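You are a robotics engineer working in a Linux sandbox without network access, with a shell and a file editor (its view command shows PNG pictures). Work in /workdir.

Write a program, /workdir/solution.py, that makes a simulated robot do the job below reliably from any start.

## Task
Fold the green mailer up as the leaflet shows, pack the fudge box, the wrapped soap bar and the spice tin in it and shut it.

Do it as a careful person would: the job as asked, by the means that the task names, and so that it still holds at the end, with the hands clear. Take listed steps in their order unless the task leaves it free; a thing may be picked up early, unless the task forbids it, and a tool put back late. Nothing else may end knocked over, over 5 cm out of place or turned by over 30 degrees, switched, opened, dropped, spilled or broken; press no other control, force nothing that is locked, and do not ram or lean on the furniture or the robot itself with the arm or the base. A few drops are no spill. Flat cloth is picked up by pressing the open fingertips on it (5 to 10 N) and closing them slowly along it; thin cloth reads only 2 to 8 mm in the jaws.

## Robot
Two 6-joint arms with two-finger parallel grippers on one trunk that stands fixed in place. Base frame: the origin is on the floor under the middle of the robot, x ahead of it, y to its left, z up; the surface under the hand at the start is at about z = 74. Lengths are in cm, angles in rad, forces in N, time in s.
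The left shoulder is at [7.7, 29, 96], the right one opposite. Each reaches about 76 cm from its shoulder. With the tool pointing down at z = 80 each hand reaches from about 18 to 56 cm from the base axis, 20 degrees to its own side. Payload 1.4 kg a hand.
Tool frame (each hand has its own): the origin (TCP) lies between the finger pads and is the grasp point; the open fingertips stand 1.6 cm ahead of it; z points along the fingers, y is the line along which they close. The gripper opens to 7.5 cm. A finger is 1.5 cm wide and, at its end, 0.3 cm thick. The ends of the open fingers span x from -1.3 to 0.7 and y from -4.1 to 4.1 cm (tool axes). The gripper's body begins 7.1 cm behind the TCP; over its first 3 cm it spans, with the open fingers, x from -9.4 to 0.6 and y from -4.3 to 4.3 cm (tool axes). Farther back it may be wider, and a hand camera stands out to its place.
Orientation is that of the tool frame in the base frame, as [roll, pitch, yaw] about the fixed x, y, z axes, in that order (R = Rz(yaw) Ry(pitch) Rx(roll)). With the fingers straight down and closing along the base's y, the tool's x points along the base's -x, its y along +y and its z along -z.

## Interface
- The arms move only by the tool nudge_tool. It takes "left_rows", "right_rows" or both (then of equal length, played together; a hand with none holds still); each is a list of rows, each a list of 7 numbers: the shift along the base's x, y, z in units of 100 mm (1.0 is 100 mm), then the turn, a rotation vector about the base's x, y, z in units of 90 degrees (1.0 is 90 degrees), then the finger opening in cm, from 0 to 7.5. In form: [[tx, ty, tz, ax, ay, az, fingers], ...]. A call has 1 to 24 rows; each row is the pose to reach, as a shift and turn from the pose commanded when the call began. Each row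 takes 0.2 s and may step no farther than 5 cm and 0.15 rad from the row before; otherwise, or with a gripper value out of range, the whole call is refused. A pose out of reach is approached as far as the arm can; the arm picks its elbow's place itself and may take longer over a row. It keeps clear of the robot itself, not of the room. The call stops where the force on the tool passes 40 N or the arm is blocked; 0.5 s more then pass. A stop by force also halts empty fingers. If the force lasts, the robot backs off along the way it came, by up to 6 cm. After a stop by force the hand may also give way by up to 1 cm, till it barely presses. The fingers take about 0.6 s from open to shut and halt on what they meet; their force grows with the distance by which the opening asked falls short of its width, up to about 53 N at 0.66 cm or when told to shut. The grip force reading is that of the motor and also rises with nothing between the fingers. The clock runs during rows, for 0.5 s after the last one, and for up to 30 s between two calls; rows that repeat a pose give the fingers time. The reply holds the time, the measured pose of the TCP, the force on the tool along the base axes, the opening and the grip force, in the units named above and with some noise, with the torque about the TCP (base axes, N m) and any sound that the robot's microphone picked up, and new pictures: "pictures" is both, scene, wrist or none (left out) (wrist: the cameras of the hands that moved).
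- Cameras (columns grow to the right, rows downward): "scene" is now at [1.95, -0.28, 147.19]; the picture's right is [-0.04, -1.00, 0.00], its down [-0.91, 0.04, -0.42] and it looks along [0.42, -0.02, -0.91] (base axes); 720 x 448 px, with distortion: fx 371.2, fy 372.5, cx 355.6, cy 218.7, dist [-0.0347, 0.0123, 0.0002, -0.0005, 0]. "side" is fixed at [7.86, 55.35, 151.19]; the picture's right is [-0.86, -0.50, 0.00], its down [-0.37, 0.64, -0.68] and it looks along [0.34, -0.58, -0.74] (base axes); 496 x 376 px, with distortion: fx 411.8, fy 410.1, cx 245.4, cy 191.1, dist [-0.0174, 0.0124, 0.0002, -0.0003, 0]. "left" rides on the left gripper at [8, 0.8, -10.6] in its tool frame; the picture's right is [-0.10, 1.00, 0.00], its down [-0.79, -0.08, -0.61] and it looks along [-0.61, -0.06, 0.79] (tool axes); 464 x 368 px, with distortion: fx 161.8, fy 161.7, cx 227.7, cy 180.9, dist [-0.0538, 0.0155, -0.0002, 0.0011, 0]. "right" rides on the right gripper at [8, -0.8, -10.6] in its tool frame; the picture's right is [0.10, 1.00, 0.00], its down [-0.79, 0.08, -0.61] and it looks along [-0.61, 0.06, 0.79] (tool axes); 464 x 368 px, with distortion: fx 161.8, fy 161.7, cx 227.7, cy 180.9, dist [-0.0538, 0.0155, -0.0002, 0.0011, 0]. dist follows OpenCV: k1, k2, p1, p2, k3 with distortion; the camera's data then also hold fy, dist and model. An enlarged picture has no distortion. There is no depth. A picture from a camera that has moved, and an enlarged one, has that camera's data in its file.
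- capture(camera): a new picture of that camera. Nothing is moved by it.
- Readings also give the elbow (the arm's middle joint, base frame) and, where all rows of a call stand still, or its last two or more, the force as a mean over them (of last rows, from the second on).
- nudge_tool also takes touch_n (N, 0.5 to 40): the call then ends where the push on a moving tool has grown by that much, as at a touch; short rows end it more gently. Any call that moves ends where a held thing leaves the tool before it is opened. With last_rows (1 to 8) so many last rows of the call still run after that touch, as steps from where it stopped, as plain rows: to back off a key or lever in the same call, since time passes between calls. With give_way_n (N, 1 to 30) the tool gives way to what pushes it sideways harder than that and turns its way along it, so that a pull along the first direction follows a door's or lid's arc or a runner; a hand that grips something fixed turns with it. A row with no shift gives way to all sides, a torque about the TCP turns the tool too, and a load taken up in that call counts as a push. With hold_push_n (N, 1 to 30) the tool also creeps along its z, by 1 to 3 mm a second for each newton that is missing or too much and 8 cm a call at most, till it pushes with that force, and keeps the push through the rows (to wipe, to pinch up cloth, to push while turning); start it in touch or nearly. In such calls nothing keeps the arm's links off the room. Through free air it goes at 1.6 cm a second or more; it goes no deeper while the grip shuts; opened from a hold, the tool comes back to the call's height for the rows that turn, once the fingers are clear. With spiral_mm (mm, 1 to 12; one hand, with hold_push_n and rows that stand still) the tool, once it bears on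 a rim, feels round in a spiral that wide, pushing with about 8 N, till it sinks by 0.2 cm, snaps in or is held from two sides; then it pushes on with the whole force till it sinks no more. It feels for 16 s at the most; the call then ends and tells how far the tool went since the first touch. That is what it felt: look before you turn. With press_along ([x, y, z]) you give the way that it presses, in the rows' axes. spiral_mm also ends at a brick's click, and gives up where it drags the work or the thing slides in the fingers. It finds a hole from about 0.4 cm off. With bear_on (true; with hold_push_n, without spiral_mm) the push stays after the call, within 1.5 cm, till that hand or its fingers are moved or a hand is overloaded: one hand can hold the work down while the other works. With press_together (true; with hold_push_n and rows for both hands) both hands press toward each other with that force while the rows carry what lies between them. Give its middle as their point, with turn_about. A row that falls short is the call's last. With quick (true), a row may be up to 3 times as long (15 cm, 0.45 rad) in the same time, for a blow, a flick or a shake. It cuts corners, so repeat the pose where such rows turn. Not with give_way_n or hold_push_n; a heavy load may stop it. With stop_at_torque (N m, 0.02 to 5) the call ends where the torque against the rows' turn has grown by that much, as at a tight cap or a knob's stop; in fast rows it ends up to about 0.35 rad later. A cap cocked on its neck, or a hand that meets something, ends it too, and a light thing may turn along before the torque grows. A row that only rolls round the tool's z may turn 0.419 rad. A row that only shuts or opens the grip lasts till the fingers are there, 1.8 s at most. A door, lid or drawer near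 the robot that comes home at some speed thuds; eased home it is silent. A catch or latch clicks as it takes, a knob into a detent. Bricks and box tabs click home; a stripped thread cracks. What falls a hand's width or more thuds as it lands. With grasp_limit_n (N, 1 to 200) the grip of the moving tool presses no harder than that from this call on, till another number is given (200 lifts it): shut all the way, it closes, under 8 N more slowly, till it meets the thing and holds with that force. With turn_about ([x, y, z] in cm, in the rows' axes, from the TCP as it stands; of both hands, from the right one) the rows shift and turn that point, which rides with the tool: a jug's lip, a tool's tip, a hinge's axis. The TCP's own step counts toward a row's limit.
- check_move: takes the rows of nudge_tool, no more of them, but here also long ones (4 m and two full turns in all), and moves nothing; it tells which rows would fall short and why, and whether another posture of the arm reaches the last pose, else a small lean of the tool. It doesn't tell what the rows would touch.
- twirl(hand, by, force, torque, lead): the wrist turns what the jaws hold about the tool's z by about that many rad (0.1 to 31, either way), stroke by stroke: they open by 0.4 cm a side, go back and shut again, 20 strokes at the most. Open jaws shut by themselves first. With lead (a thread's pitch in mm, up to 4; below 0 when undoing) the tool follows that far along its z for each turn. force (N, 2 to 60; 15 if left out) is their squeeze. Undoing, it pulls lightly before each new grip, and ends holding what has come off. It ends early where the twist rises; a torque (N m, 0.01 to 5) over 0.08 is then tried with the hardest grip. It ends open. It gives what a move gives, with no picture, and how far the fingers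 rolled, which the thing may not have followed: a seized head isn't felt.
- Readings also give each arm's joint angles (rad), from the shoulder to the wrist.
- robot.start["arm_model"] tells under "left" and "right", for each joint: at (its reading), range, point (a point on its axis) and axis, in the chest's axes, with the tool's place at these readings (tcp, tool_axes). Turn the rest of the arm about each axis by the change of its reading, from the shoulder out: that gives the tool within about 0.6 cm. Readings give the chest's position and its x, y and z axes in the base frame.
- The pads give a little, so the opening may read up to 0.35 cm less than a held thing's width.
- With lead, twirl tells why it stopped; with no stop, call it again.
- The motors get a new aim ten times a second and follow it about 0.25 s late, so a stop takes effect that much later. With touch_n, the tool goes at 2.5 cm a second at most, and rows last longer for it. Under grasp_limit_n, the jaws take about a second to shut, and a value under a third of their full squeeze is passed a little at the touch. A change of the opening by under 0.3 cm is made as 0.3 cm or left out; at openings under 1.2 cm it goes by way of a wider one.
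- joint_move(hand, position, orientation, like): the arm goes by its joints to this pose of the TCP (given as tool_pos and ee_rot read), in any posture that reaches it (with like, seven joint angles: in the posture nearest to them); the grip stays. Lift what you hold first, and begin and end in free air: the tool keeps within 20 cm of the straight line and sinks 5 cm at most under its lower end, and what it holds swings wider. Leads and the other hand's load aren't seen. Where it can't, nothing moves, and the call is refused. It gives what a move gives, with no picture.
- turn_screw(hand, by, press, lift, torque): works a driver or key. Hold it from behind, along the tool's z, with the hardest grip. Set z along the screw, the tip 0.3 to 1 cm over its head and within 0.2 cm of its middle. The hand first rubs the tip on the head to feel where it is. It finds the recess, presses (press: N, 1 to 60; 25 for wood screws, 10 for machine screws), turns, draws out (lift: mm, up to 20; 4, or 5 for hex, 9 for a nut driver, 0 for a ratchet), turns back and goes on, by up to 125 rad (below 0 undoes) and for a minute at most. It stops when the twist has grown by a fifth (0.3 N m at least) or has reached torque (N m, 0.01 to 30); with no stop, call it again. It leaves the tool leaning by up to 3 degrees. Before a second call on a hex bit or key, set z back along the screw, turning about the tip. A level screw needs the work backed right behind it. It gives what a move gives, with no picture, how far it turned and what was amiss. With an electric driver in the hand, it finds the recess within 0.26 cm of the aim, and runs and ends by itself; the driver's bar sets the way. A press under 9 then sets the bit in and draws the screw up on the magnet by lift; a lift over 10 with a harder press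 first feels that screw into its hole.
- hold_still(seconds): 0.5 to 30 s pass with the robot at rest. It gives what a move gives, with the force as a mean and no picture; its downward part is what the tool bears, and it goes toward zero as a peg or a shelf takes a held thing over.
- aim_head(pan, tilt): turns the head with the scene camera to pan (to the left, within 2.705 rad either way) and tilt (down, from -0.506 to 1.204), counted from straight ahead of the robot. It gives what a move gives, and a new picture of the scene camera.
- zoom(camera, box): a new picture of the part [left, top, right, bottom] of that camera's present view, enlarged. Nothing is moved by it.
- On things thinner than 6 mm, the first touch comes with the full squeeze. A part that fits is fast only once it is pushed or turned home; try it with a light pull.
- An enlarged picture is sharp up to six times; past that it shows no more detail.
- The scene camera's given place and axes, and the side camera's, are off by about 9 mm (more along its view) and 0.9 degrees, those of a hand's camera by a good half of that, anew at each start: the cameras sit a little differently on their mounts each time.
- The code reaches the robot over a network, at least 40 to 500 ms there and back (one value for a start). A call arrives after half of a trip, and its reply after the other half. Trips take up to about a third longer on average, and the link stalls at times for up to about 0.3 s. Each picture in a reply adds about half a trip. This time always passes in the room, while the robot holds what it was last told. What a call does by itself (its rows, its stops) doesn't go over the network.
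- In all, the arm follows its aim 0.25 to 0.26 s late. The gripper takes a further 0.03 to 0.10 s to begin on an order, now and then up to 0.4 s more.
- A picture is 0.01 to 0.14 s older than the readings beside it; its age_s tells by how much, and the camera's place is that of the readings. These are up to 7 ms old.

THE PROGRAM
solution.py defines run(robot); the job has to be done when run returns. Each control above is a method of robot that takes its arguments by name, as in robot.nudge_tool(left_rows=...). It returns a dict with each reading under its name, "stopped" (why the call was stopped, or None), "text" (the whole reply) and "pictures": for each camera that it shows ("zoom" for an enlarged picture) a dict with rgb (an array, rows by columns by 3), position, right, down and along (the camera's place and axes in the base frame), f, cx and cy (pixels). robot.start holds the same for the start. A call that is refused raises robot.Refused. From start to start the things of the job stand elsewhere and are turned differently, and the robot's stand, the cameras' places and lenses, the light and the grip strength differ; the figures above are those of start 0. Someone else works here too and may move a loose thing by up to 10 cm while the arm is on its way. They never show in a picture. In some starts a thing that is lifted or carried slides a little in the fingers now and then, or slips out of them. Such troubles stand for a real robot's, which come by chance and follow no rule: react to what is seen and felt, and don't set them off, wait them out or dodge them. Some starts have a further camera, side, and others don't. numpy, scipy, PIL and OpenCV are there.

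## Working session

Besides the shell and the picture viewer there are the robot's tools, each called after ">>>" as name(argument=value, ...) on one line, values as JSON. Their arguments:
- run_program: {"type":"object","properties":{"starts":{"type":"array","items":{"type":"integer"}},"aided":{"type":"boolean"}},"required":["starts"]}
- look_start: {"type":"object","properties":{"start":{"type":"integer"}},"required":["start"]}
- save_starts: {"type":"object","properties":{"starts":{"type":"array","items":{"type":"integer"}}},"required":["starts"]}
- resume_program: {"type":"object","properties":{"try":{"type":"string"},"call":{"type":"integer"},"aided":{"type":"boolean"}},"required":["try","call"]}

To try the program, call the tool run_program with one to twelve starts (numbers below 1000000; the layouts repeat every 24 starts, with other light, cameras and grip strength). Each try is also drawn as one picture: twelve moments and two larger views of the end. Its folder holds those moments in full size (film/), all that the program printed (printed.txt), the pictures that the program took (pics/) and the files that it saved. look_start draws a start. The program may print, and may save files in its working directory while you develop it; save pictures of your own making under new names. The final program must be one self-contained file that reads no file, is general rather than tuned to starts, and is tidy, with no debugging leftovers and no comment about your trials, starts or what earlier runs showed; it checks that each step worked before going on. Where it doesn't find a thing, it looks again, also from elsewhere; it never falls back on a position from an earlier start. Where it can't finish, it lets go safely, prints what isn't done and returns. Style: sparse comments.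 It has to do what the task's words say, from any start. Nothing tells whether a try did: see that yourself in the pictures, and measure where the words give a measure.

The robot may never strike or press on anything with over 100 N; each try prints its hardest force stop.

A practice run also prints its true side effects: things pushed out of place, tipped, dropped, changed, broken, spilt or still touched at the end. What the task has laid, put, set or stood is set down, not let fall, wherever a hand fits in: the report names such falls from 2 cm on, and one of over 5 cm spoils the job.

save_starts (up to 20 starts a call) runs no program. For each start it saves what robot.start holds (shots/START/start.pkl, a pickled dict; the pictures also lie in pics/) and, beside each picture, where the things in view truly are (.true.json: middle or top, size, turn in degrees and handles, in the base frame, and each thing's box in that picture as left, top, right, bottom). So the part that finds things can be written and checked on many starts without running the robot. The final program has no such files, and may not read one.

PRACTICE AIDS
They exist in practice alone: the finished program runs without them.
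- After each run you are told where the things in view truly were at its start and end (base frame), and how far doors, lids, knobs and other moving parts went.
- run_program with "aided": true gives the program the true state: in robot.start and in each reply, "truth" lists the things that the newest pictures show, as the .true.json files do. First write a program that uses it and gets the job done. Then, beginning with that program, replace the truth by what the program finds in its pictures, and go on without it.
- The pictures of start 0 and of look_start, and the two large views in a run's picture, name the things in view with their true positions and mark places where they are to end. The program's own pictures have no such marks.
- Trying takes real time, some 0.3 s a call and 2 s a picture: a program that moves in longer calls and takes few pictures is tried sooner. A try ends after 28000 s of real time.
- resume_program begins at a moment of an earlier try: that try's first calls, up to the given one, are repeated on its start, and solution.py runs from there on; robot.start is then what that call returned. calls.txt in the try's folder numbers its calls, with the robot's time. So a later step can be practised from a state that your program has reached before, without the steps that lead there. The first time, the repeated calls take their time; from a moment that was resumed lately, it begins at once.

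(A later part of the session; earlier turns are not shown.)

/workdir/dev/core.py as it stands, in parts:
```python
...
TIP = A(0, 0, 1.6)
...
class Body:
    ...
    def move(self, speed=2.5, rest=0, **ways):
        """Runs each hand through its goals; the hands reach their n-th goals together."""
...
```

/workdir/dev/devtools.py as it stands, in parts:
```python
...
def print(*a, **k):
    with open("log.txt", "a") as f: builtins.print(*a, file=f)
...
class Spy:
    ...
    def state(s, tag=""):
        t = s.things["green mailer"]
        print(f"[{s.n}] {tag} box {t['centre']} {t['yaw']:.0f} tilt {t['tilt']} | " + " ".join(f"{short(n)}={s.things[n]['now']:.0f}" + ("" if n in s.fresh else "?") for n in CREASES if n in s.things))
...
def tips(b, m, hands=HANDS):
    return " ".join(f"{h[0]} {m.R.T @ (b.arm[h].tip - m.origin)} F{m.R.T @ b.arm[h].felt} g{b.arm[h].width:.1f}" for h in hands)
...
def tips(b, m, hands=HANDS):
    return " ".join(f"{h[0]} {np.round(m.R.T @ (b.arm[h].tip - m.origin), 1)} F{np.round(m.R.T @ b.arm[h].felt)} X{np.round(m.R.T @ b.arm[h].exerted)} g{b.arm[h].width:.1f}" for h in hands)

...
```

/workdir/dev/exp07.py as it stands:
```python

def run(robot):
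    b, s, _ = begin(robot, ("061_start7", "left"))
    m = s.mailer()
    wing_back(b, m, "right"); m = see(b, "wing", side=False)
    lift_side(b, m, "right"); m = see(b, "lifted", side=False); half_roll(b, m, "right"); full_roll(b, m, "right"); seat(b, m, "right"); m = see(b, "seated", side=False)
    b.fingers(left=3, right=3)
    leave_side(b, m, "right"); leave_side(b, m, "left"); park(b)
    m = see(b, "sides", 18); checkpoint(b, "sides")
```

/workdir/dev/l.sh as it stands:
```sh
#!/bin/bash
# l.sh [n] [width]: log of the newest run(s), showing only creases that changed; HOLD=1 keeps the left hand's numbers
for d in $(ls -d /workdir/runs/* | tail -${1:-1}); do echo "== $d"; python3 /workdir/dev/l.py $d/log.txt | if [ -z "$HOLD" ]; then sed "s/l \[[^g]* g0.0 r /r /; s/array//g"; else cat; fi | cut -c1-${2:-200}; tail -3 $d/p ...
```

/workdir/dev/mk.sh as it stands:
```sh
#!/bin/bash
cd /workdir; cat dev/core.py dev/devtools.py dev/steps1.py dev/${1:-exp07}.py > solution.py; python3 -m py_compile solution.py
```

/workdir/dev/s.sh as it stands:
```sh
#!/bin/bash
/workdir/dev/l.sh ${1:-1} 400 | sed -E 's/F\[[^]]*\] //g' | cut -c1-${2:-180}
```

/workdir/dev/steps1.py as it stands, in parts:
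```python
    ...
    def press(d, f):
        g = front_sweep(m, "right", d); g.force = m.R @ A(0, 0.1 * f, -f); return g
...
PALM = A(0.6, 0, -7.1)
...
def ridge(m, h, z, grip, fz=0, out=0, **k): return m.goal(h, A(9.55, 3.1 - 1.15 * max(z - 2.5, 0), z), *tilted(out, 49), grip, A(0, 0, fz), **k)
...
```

```bash
cd /workdir; dev/s.sh
```

```text
== /workdir/runs/062_start7
l [-9.2 2.4 1.6] X[-1 -0 -5] g0.8 r [13.4 9.5 12.7] X[-1 2 1] g0.0 [174] box [37.8, -0.4, 74.2] -92 tilt 0 | front=88 back=89 lid=-7 LO=90 LT=80 LI=100 LFE=90 RBE=85 RW=-30
[177] wing box [37.9, -0.4, 74.2] -92 tilt 0 | lid=-1 RI=39 RW=-4
l [-9.2 2.3 1.6] X[-1 -1 -4] g0.8 r [18.4 -0.2 2.3] X[-0 1 -1] g0.2 [179] | RT=2 RI=47 RFE=90
l [-9.3 2.4 1.6] X[-1 -1 -4] g0.8 r [9.6 -0.1 9.5] X[-2 -0 1] g0.2 [180] box [38.0, -0.3, 74.2] -92 tilt 0 | RO=90 RT=-1 RI=4 RBE=90
l [-9.3 2.4 1.6] X[-1 -1 -4] g0.8 r [16 0.2 13.2] X[1 -0 1] g4.5 [181] box [37.9, -0.3, 74.1] -92 tilt 0 | RO=43 RI=25
[182] lifted | 
r [10.2 1.6 6 ] X[-3 2 -3] g4.5 [184] box [38.1, -0.2, 74.1] -92 tilt 0 | RO=90 RT=11 RI=60
r [8.1 3 5.8] X[-1 1 -3] g4.5 [185] | RI=82
r [7.9 2.6 3.5] X[1 -2 1] g4.5 [186] | RI=117
r [8.4 2.2 2.1] X[1 -1 0] g3.8 [187] | RI=137
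r [8.9 2.4 2 ] X[0 2 -4] g2.5 [188] | RT=23 RI=135
 >>[189] stopped in row 3 (right hand): the held thing left the tool; the commanded pose is now the measured one 
r [9.5 2.6 1.9] X[0 -0 -0] g1.2 [190] box [38.2, -0.1, 74.2] -92 tilt 0 | RT=50 RI=124
palm [9.7 -4.3 7.2] r [9.7 2.6 1.9] X[-0 1 -1] g0.8 34.4 [191] | RT=57 RI=122
palm [9.6 -4.2 7.2] r [9.5 2.7 1.9] X[0 1 0] g1.2 1.4 [192] | RT=53
palm [9.8 -4.2 6.9] r [9.6 2.6 1.5] X[-0 3 -15] g1.2 1.1 [193] box [38.2, -0.1, 74.1] -91 tilt 0 | RT=57 RI=120
palm [10 -4.5 6.5] r [10 2.4 1.1] X[-1 2 -23] g1.1 0.1 [194] | RT=70 RI=107
palm [9.9 -4.3 6.6] r [9.9 2.6 1.3] X[-1 2 -22] g0.9 30.9 [195] box [38.2, -0.2, 74.1] -91 tilt 0 | RI=109
palm [9.8 -4.1 6.8] r [9.7 2.8 1.6] X[-0 1 -3] g0.9 30.2 [196] | RT=72
palm [9.7 -4.1 6.9] r [9.6 2.9 1.6] X[-0 1 -3] g1.2 0.8 [197] box [38.3, -0.2, 74.1] -91 tilt 0 | RT=69
palm [10 -4.5 6.3] r [10 2.4 0.9] X[-0 1 -23] g1.2 0.0 [198] | 
[200] seated | 
[206] sides box [37.5, 0.0, 74.1] -96 tilt 0 | RO=52 RT=40 RI=74 RFE=88 RBE=85
CHECKPOINT sides call 206 
```

```bash
cd /workdir
cat >> dev/steps1.py <<'EOF'
def seat(b, m, h):
    def show():
        a = b.arm[h]; print("palm", np.round(m.R.T @ (a.p + a.R @ PALM - m.origin), 1), tips(b, m, [h]), b.reply[h + "_gripper_force"]); b.robot.state()
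    b.arm[h].contact = PALM
    for z, fz, limit in ((2.2, 0, 30), (2.2, 0, 7), (1.6, -12, 7), (1.6, -22, 7), (1.8, -3, 30), (1.8, -3, 10), (1.6, -24, 10), (1.6, -24, 4)):
        b.move(speed=1, rest=4, grasp_limit_n=limit, **{h: [ridge(m, h, z, 0, fz)]}); show()
        if "click" in b.reply["text"]: break
    b.move(speed=1, grasp_limit_n=200, **{h: [ridge(m, h, 1.6, 1.2)]}); b.arm[h].contact = TIP
EOF
sed -i 's/full_roll(b, m, "right"); seat/full_roll(b, m, "right"); checkpoint(b, "pinched"); seat/' dev/exp07.py; dev/mk.sh
```

```text
(no output)
```

>>> resume_program(try="061_start7", call=172, aided=true)

```text
start 7: the program ran to its end; ended at 445 s after 34 calls; force stops 0; side effects: none; picture: runs/063_start7/film.png
truly, at the start (base frame, cm): green mailer middle [36.7, -3.3, 74.1], turned -53.0 degrees; fudge box middle [35.0, -34.4, 75.0], turned -104.0 degrees; green mailer inside top [37.0, -3.1, 74.3], turned -53.0 degrees; wrapped soap bar middle [49.4, -33.0, 75.0], turned -94.0 degrees; spice tin middle [44.8, 30.7, 75.0], turned -104.0 degrees; green mailer right front ear middle [37.0, -18.1, 74.1], turned to -0.0 degrees (shut 90.0, open 0.0); green mailer front wall middle [29.7, -8.5, 74.1], turned to 0.0 degrees (shut 90.0, open 0.0); green mailer right outer wall middle [44.4, -13.7, 74.1], turned to -0.0 degrees (shut 90.0, open 0.0); green mailer right wall top middle [46.4, -16.4, 74.1], turned to 0.0 degrees (shut 90.0, open 0.0); green mailer left outer wall middle [28.9, 7.0, 74.1], turned to -0.0 degrees (shut 90.0, open 0.0); green mailer left wall top middle [26.9, 9.7, 74.1], turned to 0.0 degrees (shut 90.0, open 0.0); green mailer right inner wall middle [48.4, -19.1, 74.1], turned to 0.0 degrees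 (shut 90.0, open 0.0); green mailer left front ear middle [22.6, 1.2, 74.1], turned to -0.0 degrees (shut 90.0, open 0.0); green mailer left inner wall middle [24.9, 12.4, 74.1], turned to 0.0 degrees (shut 90.0, open 0.0); green mailer left back ear middle [36.3, 11.4, 74.1], turned to 0.0 degrees (shut 90.0, open 0.0); green mailer back wall middle [43.6, 1.9, 74.1], turned to -0.0 degrees (shut 90.0, open 0.0)
truly, at the end (base frame, cm): green mailer middle [37.3, 0.2, 74.1], turned -98.0 degrees; fudge box middle [35.0, -34.4, 75.0], turned -104.0 degrees; green mailer inside top [37.7, 0.1, 74.3], turned -98.0 degrees; wrapped soap bar middle [49.4, -33.0, 75.0], turned -94.0 degrees; spice tin middle [44.8, 30.7, 75.0], turned -104.0 degrees; green mailer right wall top middle [35.4, -13.4, 79.3], turned to 36.7 degrees (shut 90.0, open 0.0); green mailer right lid wing middle [41.8, -11.5, 85.8], turned to -4.1 degrees (shut 90.0, open 0.0); green mailer right inner wall middle [35.8, -10.5, 80.5], turned to 73.6 degrees (shut 90.0, open 0.0); green mailer left lid wing middle [44.6, 10.2, 85.8], turned to -0.1 degrees (shut 90.0, open 0.0); green mailer left wall top middle [38.6, 9.6, 80.3], turned to 79.0 degrees (shut 90.0, open 0.0); green mailer right outer wall middle [35.7, -11.5, 76.6], turned to 51.4 degrees (shut 90.0, open 0.0); green mailer left front ear middle [35.4, 10.0, 77.1], turned to 89.5 degrees (shut 90.0, open 0.0); green mailer left outer wall middle [38.6, 9.9, 77.2], turned to 89.6 degrees (shut 90.0, open 0.0); green mailer right front ear middle [32.8, -8.8, 77.1], turned to 89.0 degrees (shut 90.0, open 0.0); green mailer left inner wall middle [38.5, 9.2, 77.4], turned to 100.2 degrees (shut 90.0, open 0.0); green mailer right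 back ear middle [39.1, -9.9, 77.1], turned to 85.9 degrees (shut 90.0, open 0.0)
truly, parts that move: green mailer right front ear turns from 90 (shut) to 0 (open) degrees: -0 at the start, -0 to 90.1 on the way, 89 at the end; green mailer front wall turns from 90 (shut) to 0 (open) degrees: 0 at the start, 0 to 88.3 on the way, 88.3 at the end; green mailer right outer wall turns from 90 (shut) to 0 (open) degrees: -0 at the start, -0.8 to 90.5 on the way, 51.4 at the end; green mailer right wall top turns from 90 (shut) to 0 (open) degrees: 0 at the start, -1.6 to 68.7 on the way, 36.7 at the end; green mailer left outer wall turns from 90 (shut) to 0 (open) degrees: -0 at the start, -0 to 90.4 on the way, 89.6 at the end; green mailer left wall top turns from 90 (shut) to 0 (open) degrees: 0 at the start, 0 to 79 on the way, 79 at the end; green mailer right inner wall turns from 90 (shut) to 0 (open) degrees: 0 at the start, 0 to 136.3 on the way, 73.6 at the end; green mailer left front ear turns from 90 (shut) to 0 (open) degrees: -0 at the start, -0 to 89.9 on the way, 89.5 at the end
```

```bash
cd /workdir; dev/s.sh | tail -n +13
```

```text
 >>[189] stopped in row 3 (right hand): the held thing left the tool; the commanded pose is now the measured one 
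r [9.5 2.6 1.9] X[0 0 -1] g1.2 [190] box [38.2, -0.1, 74.1] -92 tilt 0 | RT=50 RI=124
CHECKPOINT pinched call 190 
palm [9.7 -4.2 7.3] r [9.7 2.6 1.9] X[-0 1 -0] g0.8 34.9 [191] | RT=57 RI=122
palm [9.7 -4.2 7.2] r [9.7 2.6 1.9] X[-0 1 -0] g0.8 35.2 [192] | 
palm [9.7 -4.4 7 ] r [9.7 2.6 1.7] X[-1 5 -18] g0.8 35.4 [193] box [38.2, -0.1, 74.1] -91 tilt 0 | RT=59 RI=120
palm [10 -4.6 6.5] r [10 2.3 1.2] X[-1 3 -24] g0.8 35.2 [194] | 
palm [9.7 -4.3 7 ] r [9.7 2.7 1.8] X[-1 3 -7] g0.8 35.4 [195] box [38.3, -0.1, 74.1] -91 tilt 0 | 
palm [9.7 -4.3 7 ] r [9.7 2.7 1.8] X[-1 3 -7] g0.8 35.7 [196] | 
palm [10 -4.6 6.4] r [10.1 2.3 1.1] X[-1 3 -26] g0.8 36.2 [197] | 
palm [10 -4.6 6.4] r [10.1 2.3 1.1] X[-1 3 -26] g0.8 35.5 [198] | 
[200] seated | RT=68 RI=109
[206] sides box [37.3, 0.2, 74.1] -98 tilt 0 | LT=79 RO=51 RT=37 RI=74 RBE=86
CHECKPOINT sides call 206 
```

```bash
cd /workdir; ls dev; wc -l dev/*.py
```

```text
core.py
devtools.py
exp01.py
exp02.py
exp03.py
exp04.py
exp05.py
exp06.py
exp07.py
exp08.py
exp09.py
fitk.py
j.py
l.py
l.sh
lib.py
mk.sh
mont.py
plan.py
rect.py
s.sh
steps1.py
t1.py
t2.py
t3.py
t4.py
t5.py
  327 dev/core.py
   97 dev/devtools.py
   17 dev/exp01.py
   20 dev/exp02.py
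   33 dev/exp03.py
   17 dev/exp04.py
   16 dev/exp05.py
   22 dev/exp06.py
    9 dev/exp07.py
   18 dev/exp08.py
   26 dev/exp09.py
   22 dev/fitk.py
    5 dev/j.py
   16 dev/l.py
  130 dev/lib.py
   14 dev/mont.py
   93 dev/plan.py
   16 dev/rect.py
  426 dev/steps1.py
   13 dev/t1.py
   11 dev/t2.py
   11 dev/t3.py
   15 dev/t4.py
    7 dev/t5.py
 1381 total
```

```bash
cd /workdir; cat dev/core.py
```

```text
import re
import numpy as np
import cv2
from scipy.spatial.transform import Rotation as Rot

HANDS = ("left", "right")
SIDE = {"left": -1, "right": 1}
OTHER = {"left": "right", "right": "left"}
TABLE = 74.0
rad = np.radians


def A(*a):
    return np.array(a, float)


def unit(v):
    v = np.asarray(v, float)
    return v / np.linalg.norm(v)


def rot(axis, angle):
    return cv2.Rodrigues(unit(axis) * float(angle))[0]


def rotvec(R):
    return Rot.from_matrix(R).as_rotvec()


def turned(vec):
    return cv2.Rodrigues(np.asarray(vec, float))[0]


def frame(z, x):
    z = unit(z)
    x = np.asarray(x, float)
    x = unit(x - z * (x @ z))
    return np.stack([x, np.cross(z, x), z], 1)


DOWN = frame([0, 0, -1], [-1, 0, 0])
TIP = A(0, 0, 1.6)


class Kinematics:
    USED = [0, 1, 3, 4, 5, 6]

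    def __init__(self, model, chest):
        self.at = np.array(model["at"])[self.USED]
        self.range = np.array(model["range"])[self.USED]
        self.point = np.array(model["point"])[self.USED] + chest
        self.axis = np.array([unit(model["axis"][i]) for i in self.USED])
        self.tcp = np.array(model["tcp"]) + chest
        u, _, vt = np.linalg.svd(np.array(model["tool_axes"]).T)
        self.R = u @ vt

    def chain(self, q):
        R, t, points, axes = np.eye(3), np.zeros(3), [], []
        for p, a, d in zip(self.point, self.axis, q - self.at):
            points.append(R @ p + t)
            axes.append(R @ a)
            Ri = turned(a * d)
            t = R @ (p - Ri @ p) + t
            R = R @ Ri
        return R @ self.tcp + t, R @ self.R, np.array(points), np.array(axes)

    def pose(self, q):
        return self.chain(q)[:2]

    def solve(self, p, R, q):
        for _ in range(50):
            pq, Rq, points, axes = self.chain(q)
            e = np.r_[p - pq, 20 * rotvec(R @ Rq.T)]
            if np.linalg.norm(e) < 3e-3:
                break
            J = np.r_[np.cross(axes, pq - points).T, 20 * axes.T]
            dq = J.T @ np.linalg.solve(J @ J.T + 0.5 * np.eye(6), e)
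            dq *= min(1, 0.4 / (np.abs(dq).max() + 1e-9))
            q = np.clip(q + dq, self.range[:, 0] + 0.04, self.range[:, 1] - 0.04)
        return q, np.linalg.norm(e)

    def levers(self, q, at=TIP):
        p, R, points, axes = self.chain(q)
        return np.cross(axes, p + R @ at - points)


class Goal:
    """A pose of the TCP, a finger opening, and the force the fingertips are to exert there."""

    def __init__(self, p, R, grip=None, force=(0, 0, 0), by_joints=False):
        self.p, self.R, self.grip = np.asarray(p, float), R, grip
        self.force, self.by_joints = np.asarray(force, float), by_joints


class Arm:
    """Turns wanted poses into commands that allow for the joints' friction and softness."""
    BAND = A(0.005, 0.017, 0.014, 0.018, 0.018, 0.015)
    STIFF = A(80, 80, 80, 10, 10, 10)

    def __init__(self, hand, start):
        self.hand = hand
        self.kin = Kinematics(start["arm_model"][hand], np.array(start["chest position"]))
        self.read(start)
        self.grip, self.contact = self.width, TIP
        self.rebase()

    def read(self, reply):
        h = self.hand
        self.p = np.array(reply[h + "_tool_pos"], float)
        self.R = Rot.from_euler("xyz", reply[h + "_ee_rot"]).as_matrix()
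        self.q = self.kin.solve(self.p, self.R, np.array(reply[h + "_joint angles"])[Kinematics.USED])[0]
        self.width = reply[h + "_grip_width"]
        self.felt = np.array(reply[h + "_wrist_force"], float)

    def rebase(self):
        self.sent = (self.p, self.R)
        self.want, self.lead, self.force = self.q, np.zeros(6), np.zeros(3)

    @property
    def tip(self):
        return self.p + self.R @ TIP

    def path(self, goal, q, force, speed):
        p, R = self.kin.pose(q)
        if goal.by_joints:
            q1, miss = self.kin.solve(goal.p, goal.R, q)
            probe = [self.kin.pose(q + (q1 - q) * s)[0] for s in np.linspace(0, 1, 7)]
            length = np.linalg.norm(np.diff(probe, axis=0), axis=1).sum()
            n = int(max(length / speed, np.abs(q1 - q).max() / 0.08)) + 1
            qs = [q + (q1 - q) * (i + 1) / n for i in range(n)]
        else:
            turn = rotvec(goal.R @ R.T)
            n = int(max(np.linalg.norm(goal.p - p) / speed, np.linalg.norm(turn) / 0.08,
                        np.linalg.norm(goal.force - force) / 4)) + 1
            qs, miss = [], 0
            for s in np.arange(1, n + 1) / n:
                q, e = self.kin.solve(p + (goal.p - p) * s, turned(turn * s) @ R, q)
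                qs.append(q)
                miss = max(miss, e)
        if miss > 0.5: print("  IK miss", self.hand, round(miss, 2), goal.p, qs[-1])  # DEV
        return np.array([np.r_[q, force + (goal.force - force) * (i + 1) / len(qs)] for i, q in enumerate(qs)])

    def command(self, q, force, grip):
        self.lead = np.clip(self.lead + (q - self.want) * 4, -np.maximum(self.BAND, -self.lead),
                            np.maximum(self.BAND, self.lead))
        self.want, self.force, self.grip = q, force, grip
        aim = q + self.lead + self.kin.levers(q, self.contact) @ force / 100 / self.STIFF
        return self.kin.pose(np.clip(aim, self.kin.range[:, 0] + 0.01, self.kin.range[:, 1] - 0.01)) + (grip,)

    @property
    def exerted(self):
        """The force that the fingertips exert, judged by how far they fall short."""
        p, R = self.kin.pose(self.want)
        levers = self.kin.levers(self.q)
        return self.force + np.linalg.solve(levers.T / self.STIFF @ levers / 100, p + R @ TIP - self.tip)

    def correct(self):
        error = self.want - self.q
        held = self.kin.solve(*self.sent, self.q)[0] - self.q
        way = np.sign(error)
        self.lead = np.where(np.abs(error) > 0.002, way * np.clip(held * way, 0.85 * self.BAND, 0.05), held - error)
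        return self.command(self.want, self.force, self.grip)


class Body:
    def __init__(self, robot):
        self.robot = robot
        self.reply = robot.start
        self.arm = {h: Arm(h, robot.start) for h in HANDS}

    def take(self, reply):
        self.reply = reply
        for arm in self.arm.values():
            arm.read(reply)
        return reply

    def move(self, speed=2.5, rest=0, **ways):
        """Runs each hand through its goals; the hands reach their n-th goals together."""
        options = {k: ways.pop(k) for k in list(ways) if k not in HANDS}
        rows = {h: [] for h in ways}
        for i in range(max(map(len, ways.values()))):
            goals = {h: w[min(i, len(w) - 1)] for h, w in ways.items()}
            parts = {}
            for h, goal in goals.items():
                arm = self.arm[h]
                parts[h] = np.vstack([np.r_[arm.want, arm.force], arm.path(goal, arm.want, arm.force, speed)])
            n = max(len(part) for part in parts.values()) - 1
            for h, part in parts.items():
                arm = self.arm[h]
                grips = np.linspace(arm.grip, arm.grip if goals[h].grip is None else goals[h].grip, n + 1)[1:]
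                for s, grip in zip(np.arange(1, n + 1) / n * (len(part) - 1), grips):
                    k = min(int(s), len(part) - 2)
                    state = part[k] + (part[k + 1] - part[k]) * (s - k)
                    rows[h].append(arm.command(state[:6], state[6:], grip))
        return self.send({h: r + r[-1:] * rest for h, r in rows.items()}, **options)

    def settle(self, *hands, within=0.15, tries=2):
        for _ in range(tries):
            off = [h for h in hands if self.lag(h) > within]
            if not off:
                break
            self.send({h: [self.arm[h].correct()] * 2 for h in off})

    def lag(self, hand):
        arm = self.arm[hand]
        p, R = arm.kin.pose(arm.want)
        return np.linalg.norm(p + R @ TIP - arm.tip)

    def fingers(self, rest=3, **grips):
        options = {k: grips.pop(k) for k in list(grips) if k not in HANDS}
        for h, grip in grips.items():
            self.arm[h].grip = grip
        return self.send({h: [self.arm[h].sent + (grip,)] * rest for h, grip in grips.items()}, **options)

    def send(self, rows, carrying=False, **options):
        """Plays the rows; False if they were cut short. Card that brushes both fingers does not count as a load."""
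        while any(rows.values()):
            rows = self.split(rows)
            args = dict(options)
            for h, seq in rows.items():
                p0, R0 = self.arm[h].sent
                args[h + "_rows"] = [[*map(float, (p - p0) / 10), *map(float, rotvec(R @ R0.T) / (np.pi / 2)), float(g)]
                                     for p, R, g in seq[:24]]
                self.arm[h].sent = seq[:24][-1][:2]
            reply = self.take(self.robot.nudge_tool(**args))
            played = 24
            lost = re.search(r"stopped in row (\d+).*left the tool", reply["text"])
            short = [h for h in rows if h + " hand out of reach" in reply["text"]]
            if lost and not carrying:
                played = int(lost.group(1)) - 1
                for h, arm in self.arm.items():
                    rows.setdefault(h, [arm.sent + (arm.grip,)] * max(map(len, rows.values())))
                    arm.sent = (arm.p, arm.R)
            elif reply["stopped"] or short:
                for h in (HANDS if reply["stopped"] else short):
                    self.arm[h].rebase()
                return False
            rows = {h: seq[played:] for h, seq in rows.items()}
        return True

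    def split(self, rows):
        out = {h: [] for h in rows}
        last = {h: self.arm[h].sent for h in rows}
        for step in zip(*rows.values()):
            step = dict(zip(rows, step))
            turn = {h: rotvec(step[h][1] @ last[h][1].T) for h in rows}
            n = 1 + int(max(max(np.linalg.norm(step[h][0] - last[h][0]) / 4.8, np.linalg.norm(turn[h]) / 0.145) for h in rows))
            for h, (p, R, grip) in step.items():
                p0, R0 = last[h]
                out[h] += [(p0 + (p - p0) * s, turned(turn[h] * s) @ R0, grip) for s in np.arange(1, n + 1) / n]
                last[h] = (p, R)
        return out


# The mailer: u runs along it to the right, v toward the lid, z up. Each panel has its parent,
# a point and the axis of its crease, and its outline on the flat blank.
CARD = 0.3


def blank_panels():
    notch = [(1.05 * np.cos(a), -11.88 + 1.05 * np.sin(a)) for a in np.linspace(np.pi, 0, 5)]
    corner = [(8.3, 22.8), (8.3, 26.3), (7.8, 27.55), (6.5, 28.1)]
    panels = {
        "base": (None, None, None, [(-9.8, -5.65), (9.8, -5.65), (9.8, 5.65), (-9.8, 5.65)]),
        "front": ("base", (0, -5.65), (-1, 0), [(-9.55, -11.88)] + notch + [(9.55, -11.88), (9.55, -5.65), (-9.55, -5.65)]),
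        "back": ("base", (0, 5.65), (1, 0), [(-9.55, 5.65), (9.55, 5.65), (9.55, 11.75), (-9.55, 11.75)]),
        "lid": ("back", (0, 11.75), (1, 0), [(-8.75, 11.75), (8.75, 11.75), (8.75, 22.8), (-8.75, 22.8)]),
        "flap": ("lid", (0, 22.8), (1, 0), corner + [(-u, v) for u, v in corner[::-1]]),
    }
    ear = [(9.5, 6.1), (14.3, 6.1), (14.7, 6.5), (14.7, 10.1), (12.25, 11.5), (9.5, 11.65)]
    sides = {
        "outer": ("base", 9.8, [(9.8, -5.8), (15.93, -5.8), (15.93, 5.8), (9.8, 5.8)]),
        "top": ("outer", 15.93, [(15.93, -5.4), (16.57, -5.4), (16.57, 5.4), (15.93, 5.4)]),
        "inner": ("top", 16.57, [(16.57, -5.4), (22.55, -5.1), (22.55, 5.1), (16.57, 5.4)]),
        "front ear": ("front", 9.5, [(u, -v) for u, v in ear[::-1]]),
        "back ear": ("back", 9.5, ear),
        "wing": ("lid", 8.73, [(8.73, 11.95), (9.9, 12.2), (11.1, 12.9), (12.5, 14.5), (13.95, 16.8), (13.95, 20.4), (8.73, 22.2)]),
    }
    for h, s in SIDE.items():
        for name, (parent, u, outline) in sides.items():
            parent = parent if parent in ("base", "front", "back", "lid") else h + " " + parent
            panels[h + " " + name] = (parent, (s * u, 0), (0, -s), [(s * a, b) for a, b in outline[::s]])
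    return panels


PANELS = blank_panels()
CREASES = [name for name in PANELS if name != "base"]


class Mailer:
    """Where the mailer lies, and how far each crease is folded (degrees)."""

    def __init__(self, origin, R, folds=None):
        self.origin, self.R = np.asarray(origin, float), R
        self.fold = dict.fromkeys(CREASES, 0.0) | dict(folds or {})

    @staticmethod
    def at(x, y, turn=0.0, folds=None):
        return Mailer(A(x, y, TABLE), rot([0, 0, 1], turn - np.pi / 2), folds)

    @property
    def turn(self):
        return np.arctan2(self.R[1, 1], self.R[0, 1])

    def but(self, folds):
        return Mailer(self.origin, self.R, self.fold | folds)

    def point(self, u, v, z=0.0):
        return self.origin + self.R @ A(u, v, z)

    def placed(self):
        out = {}
        for name, (parent, pivot, axis, _) in PANELS.items():
            if parent is None:
                out[name] = (self.R, self.origin + self.R[:, 2] * CARD / 2)
                continue
            R, t = out[parent]
            Rc, p = turned(A(*axis, 0) * rad(self.fold[name])), A(*pivot, 0)
            out[name] = (R @ Rc, R @ (p - Rc @ p) + t)
        return out

    def goal(self, hand, tip, z, x, grip=None, force=(0, 0, 0), at=TIP, by_joints=False):
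        """A goal given for the right hand in the mailer's axes; the left hand gets its mirror image."""
        mirror = A(SIDE[hand], 1, 1)
        R = self.R @ frame(mirror * z, mirror * x)
        at = at * A(1, SIDE[hand], 1)
        return Goal(self.point(*(mirror * tip)) - R @ at, R, grip, self.R @ (mirror * force), by_joints)
```

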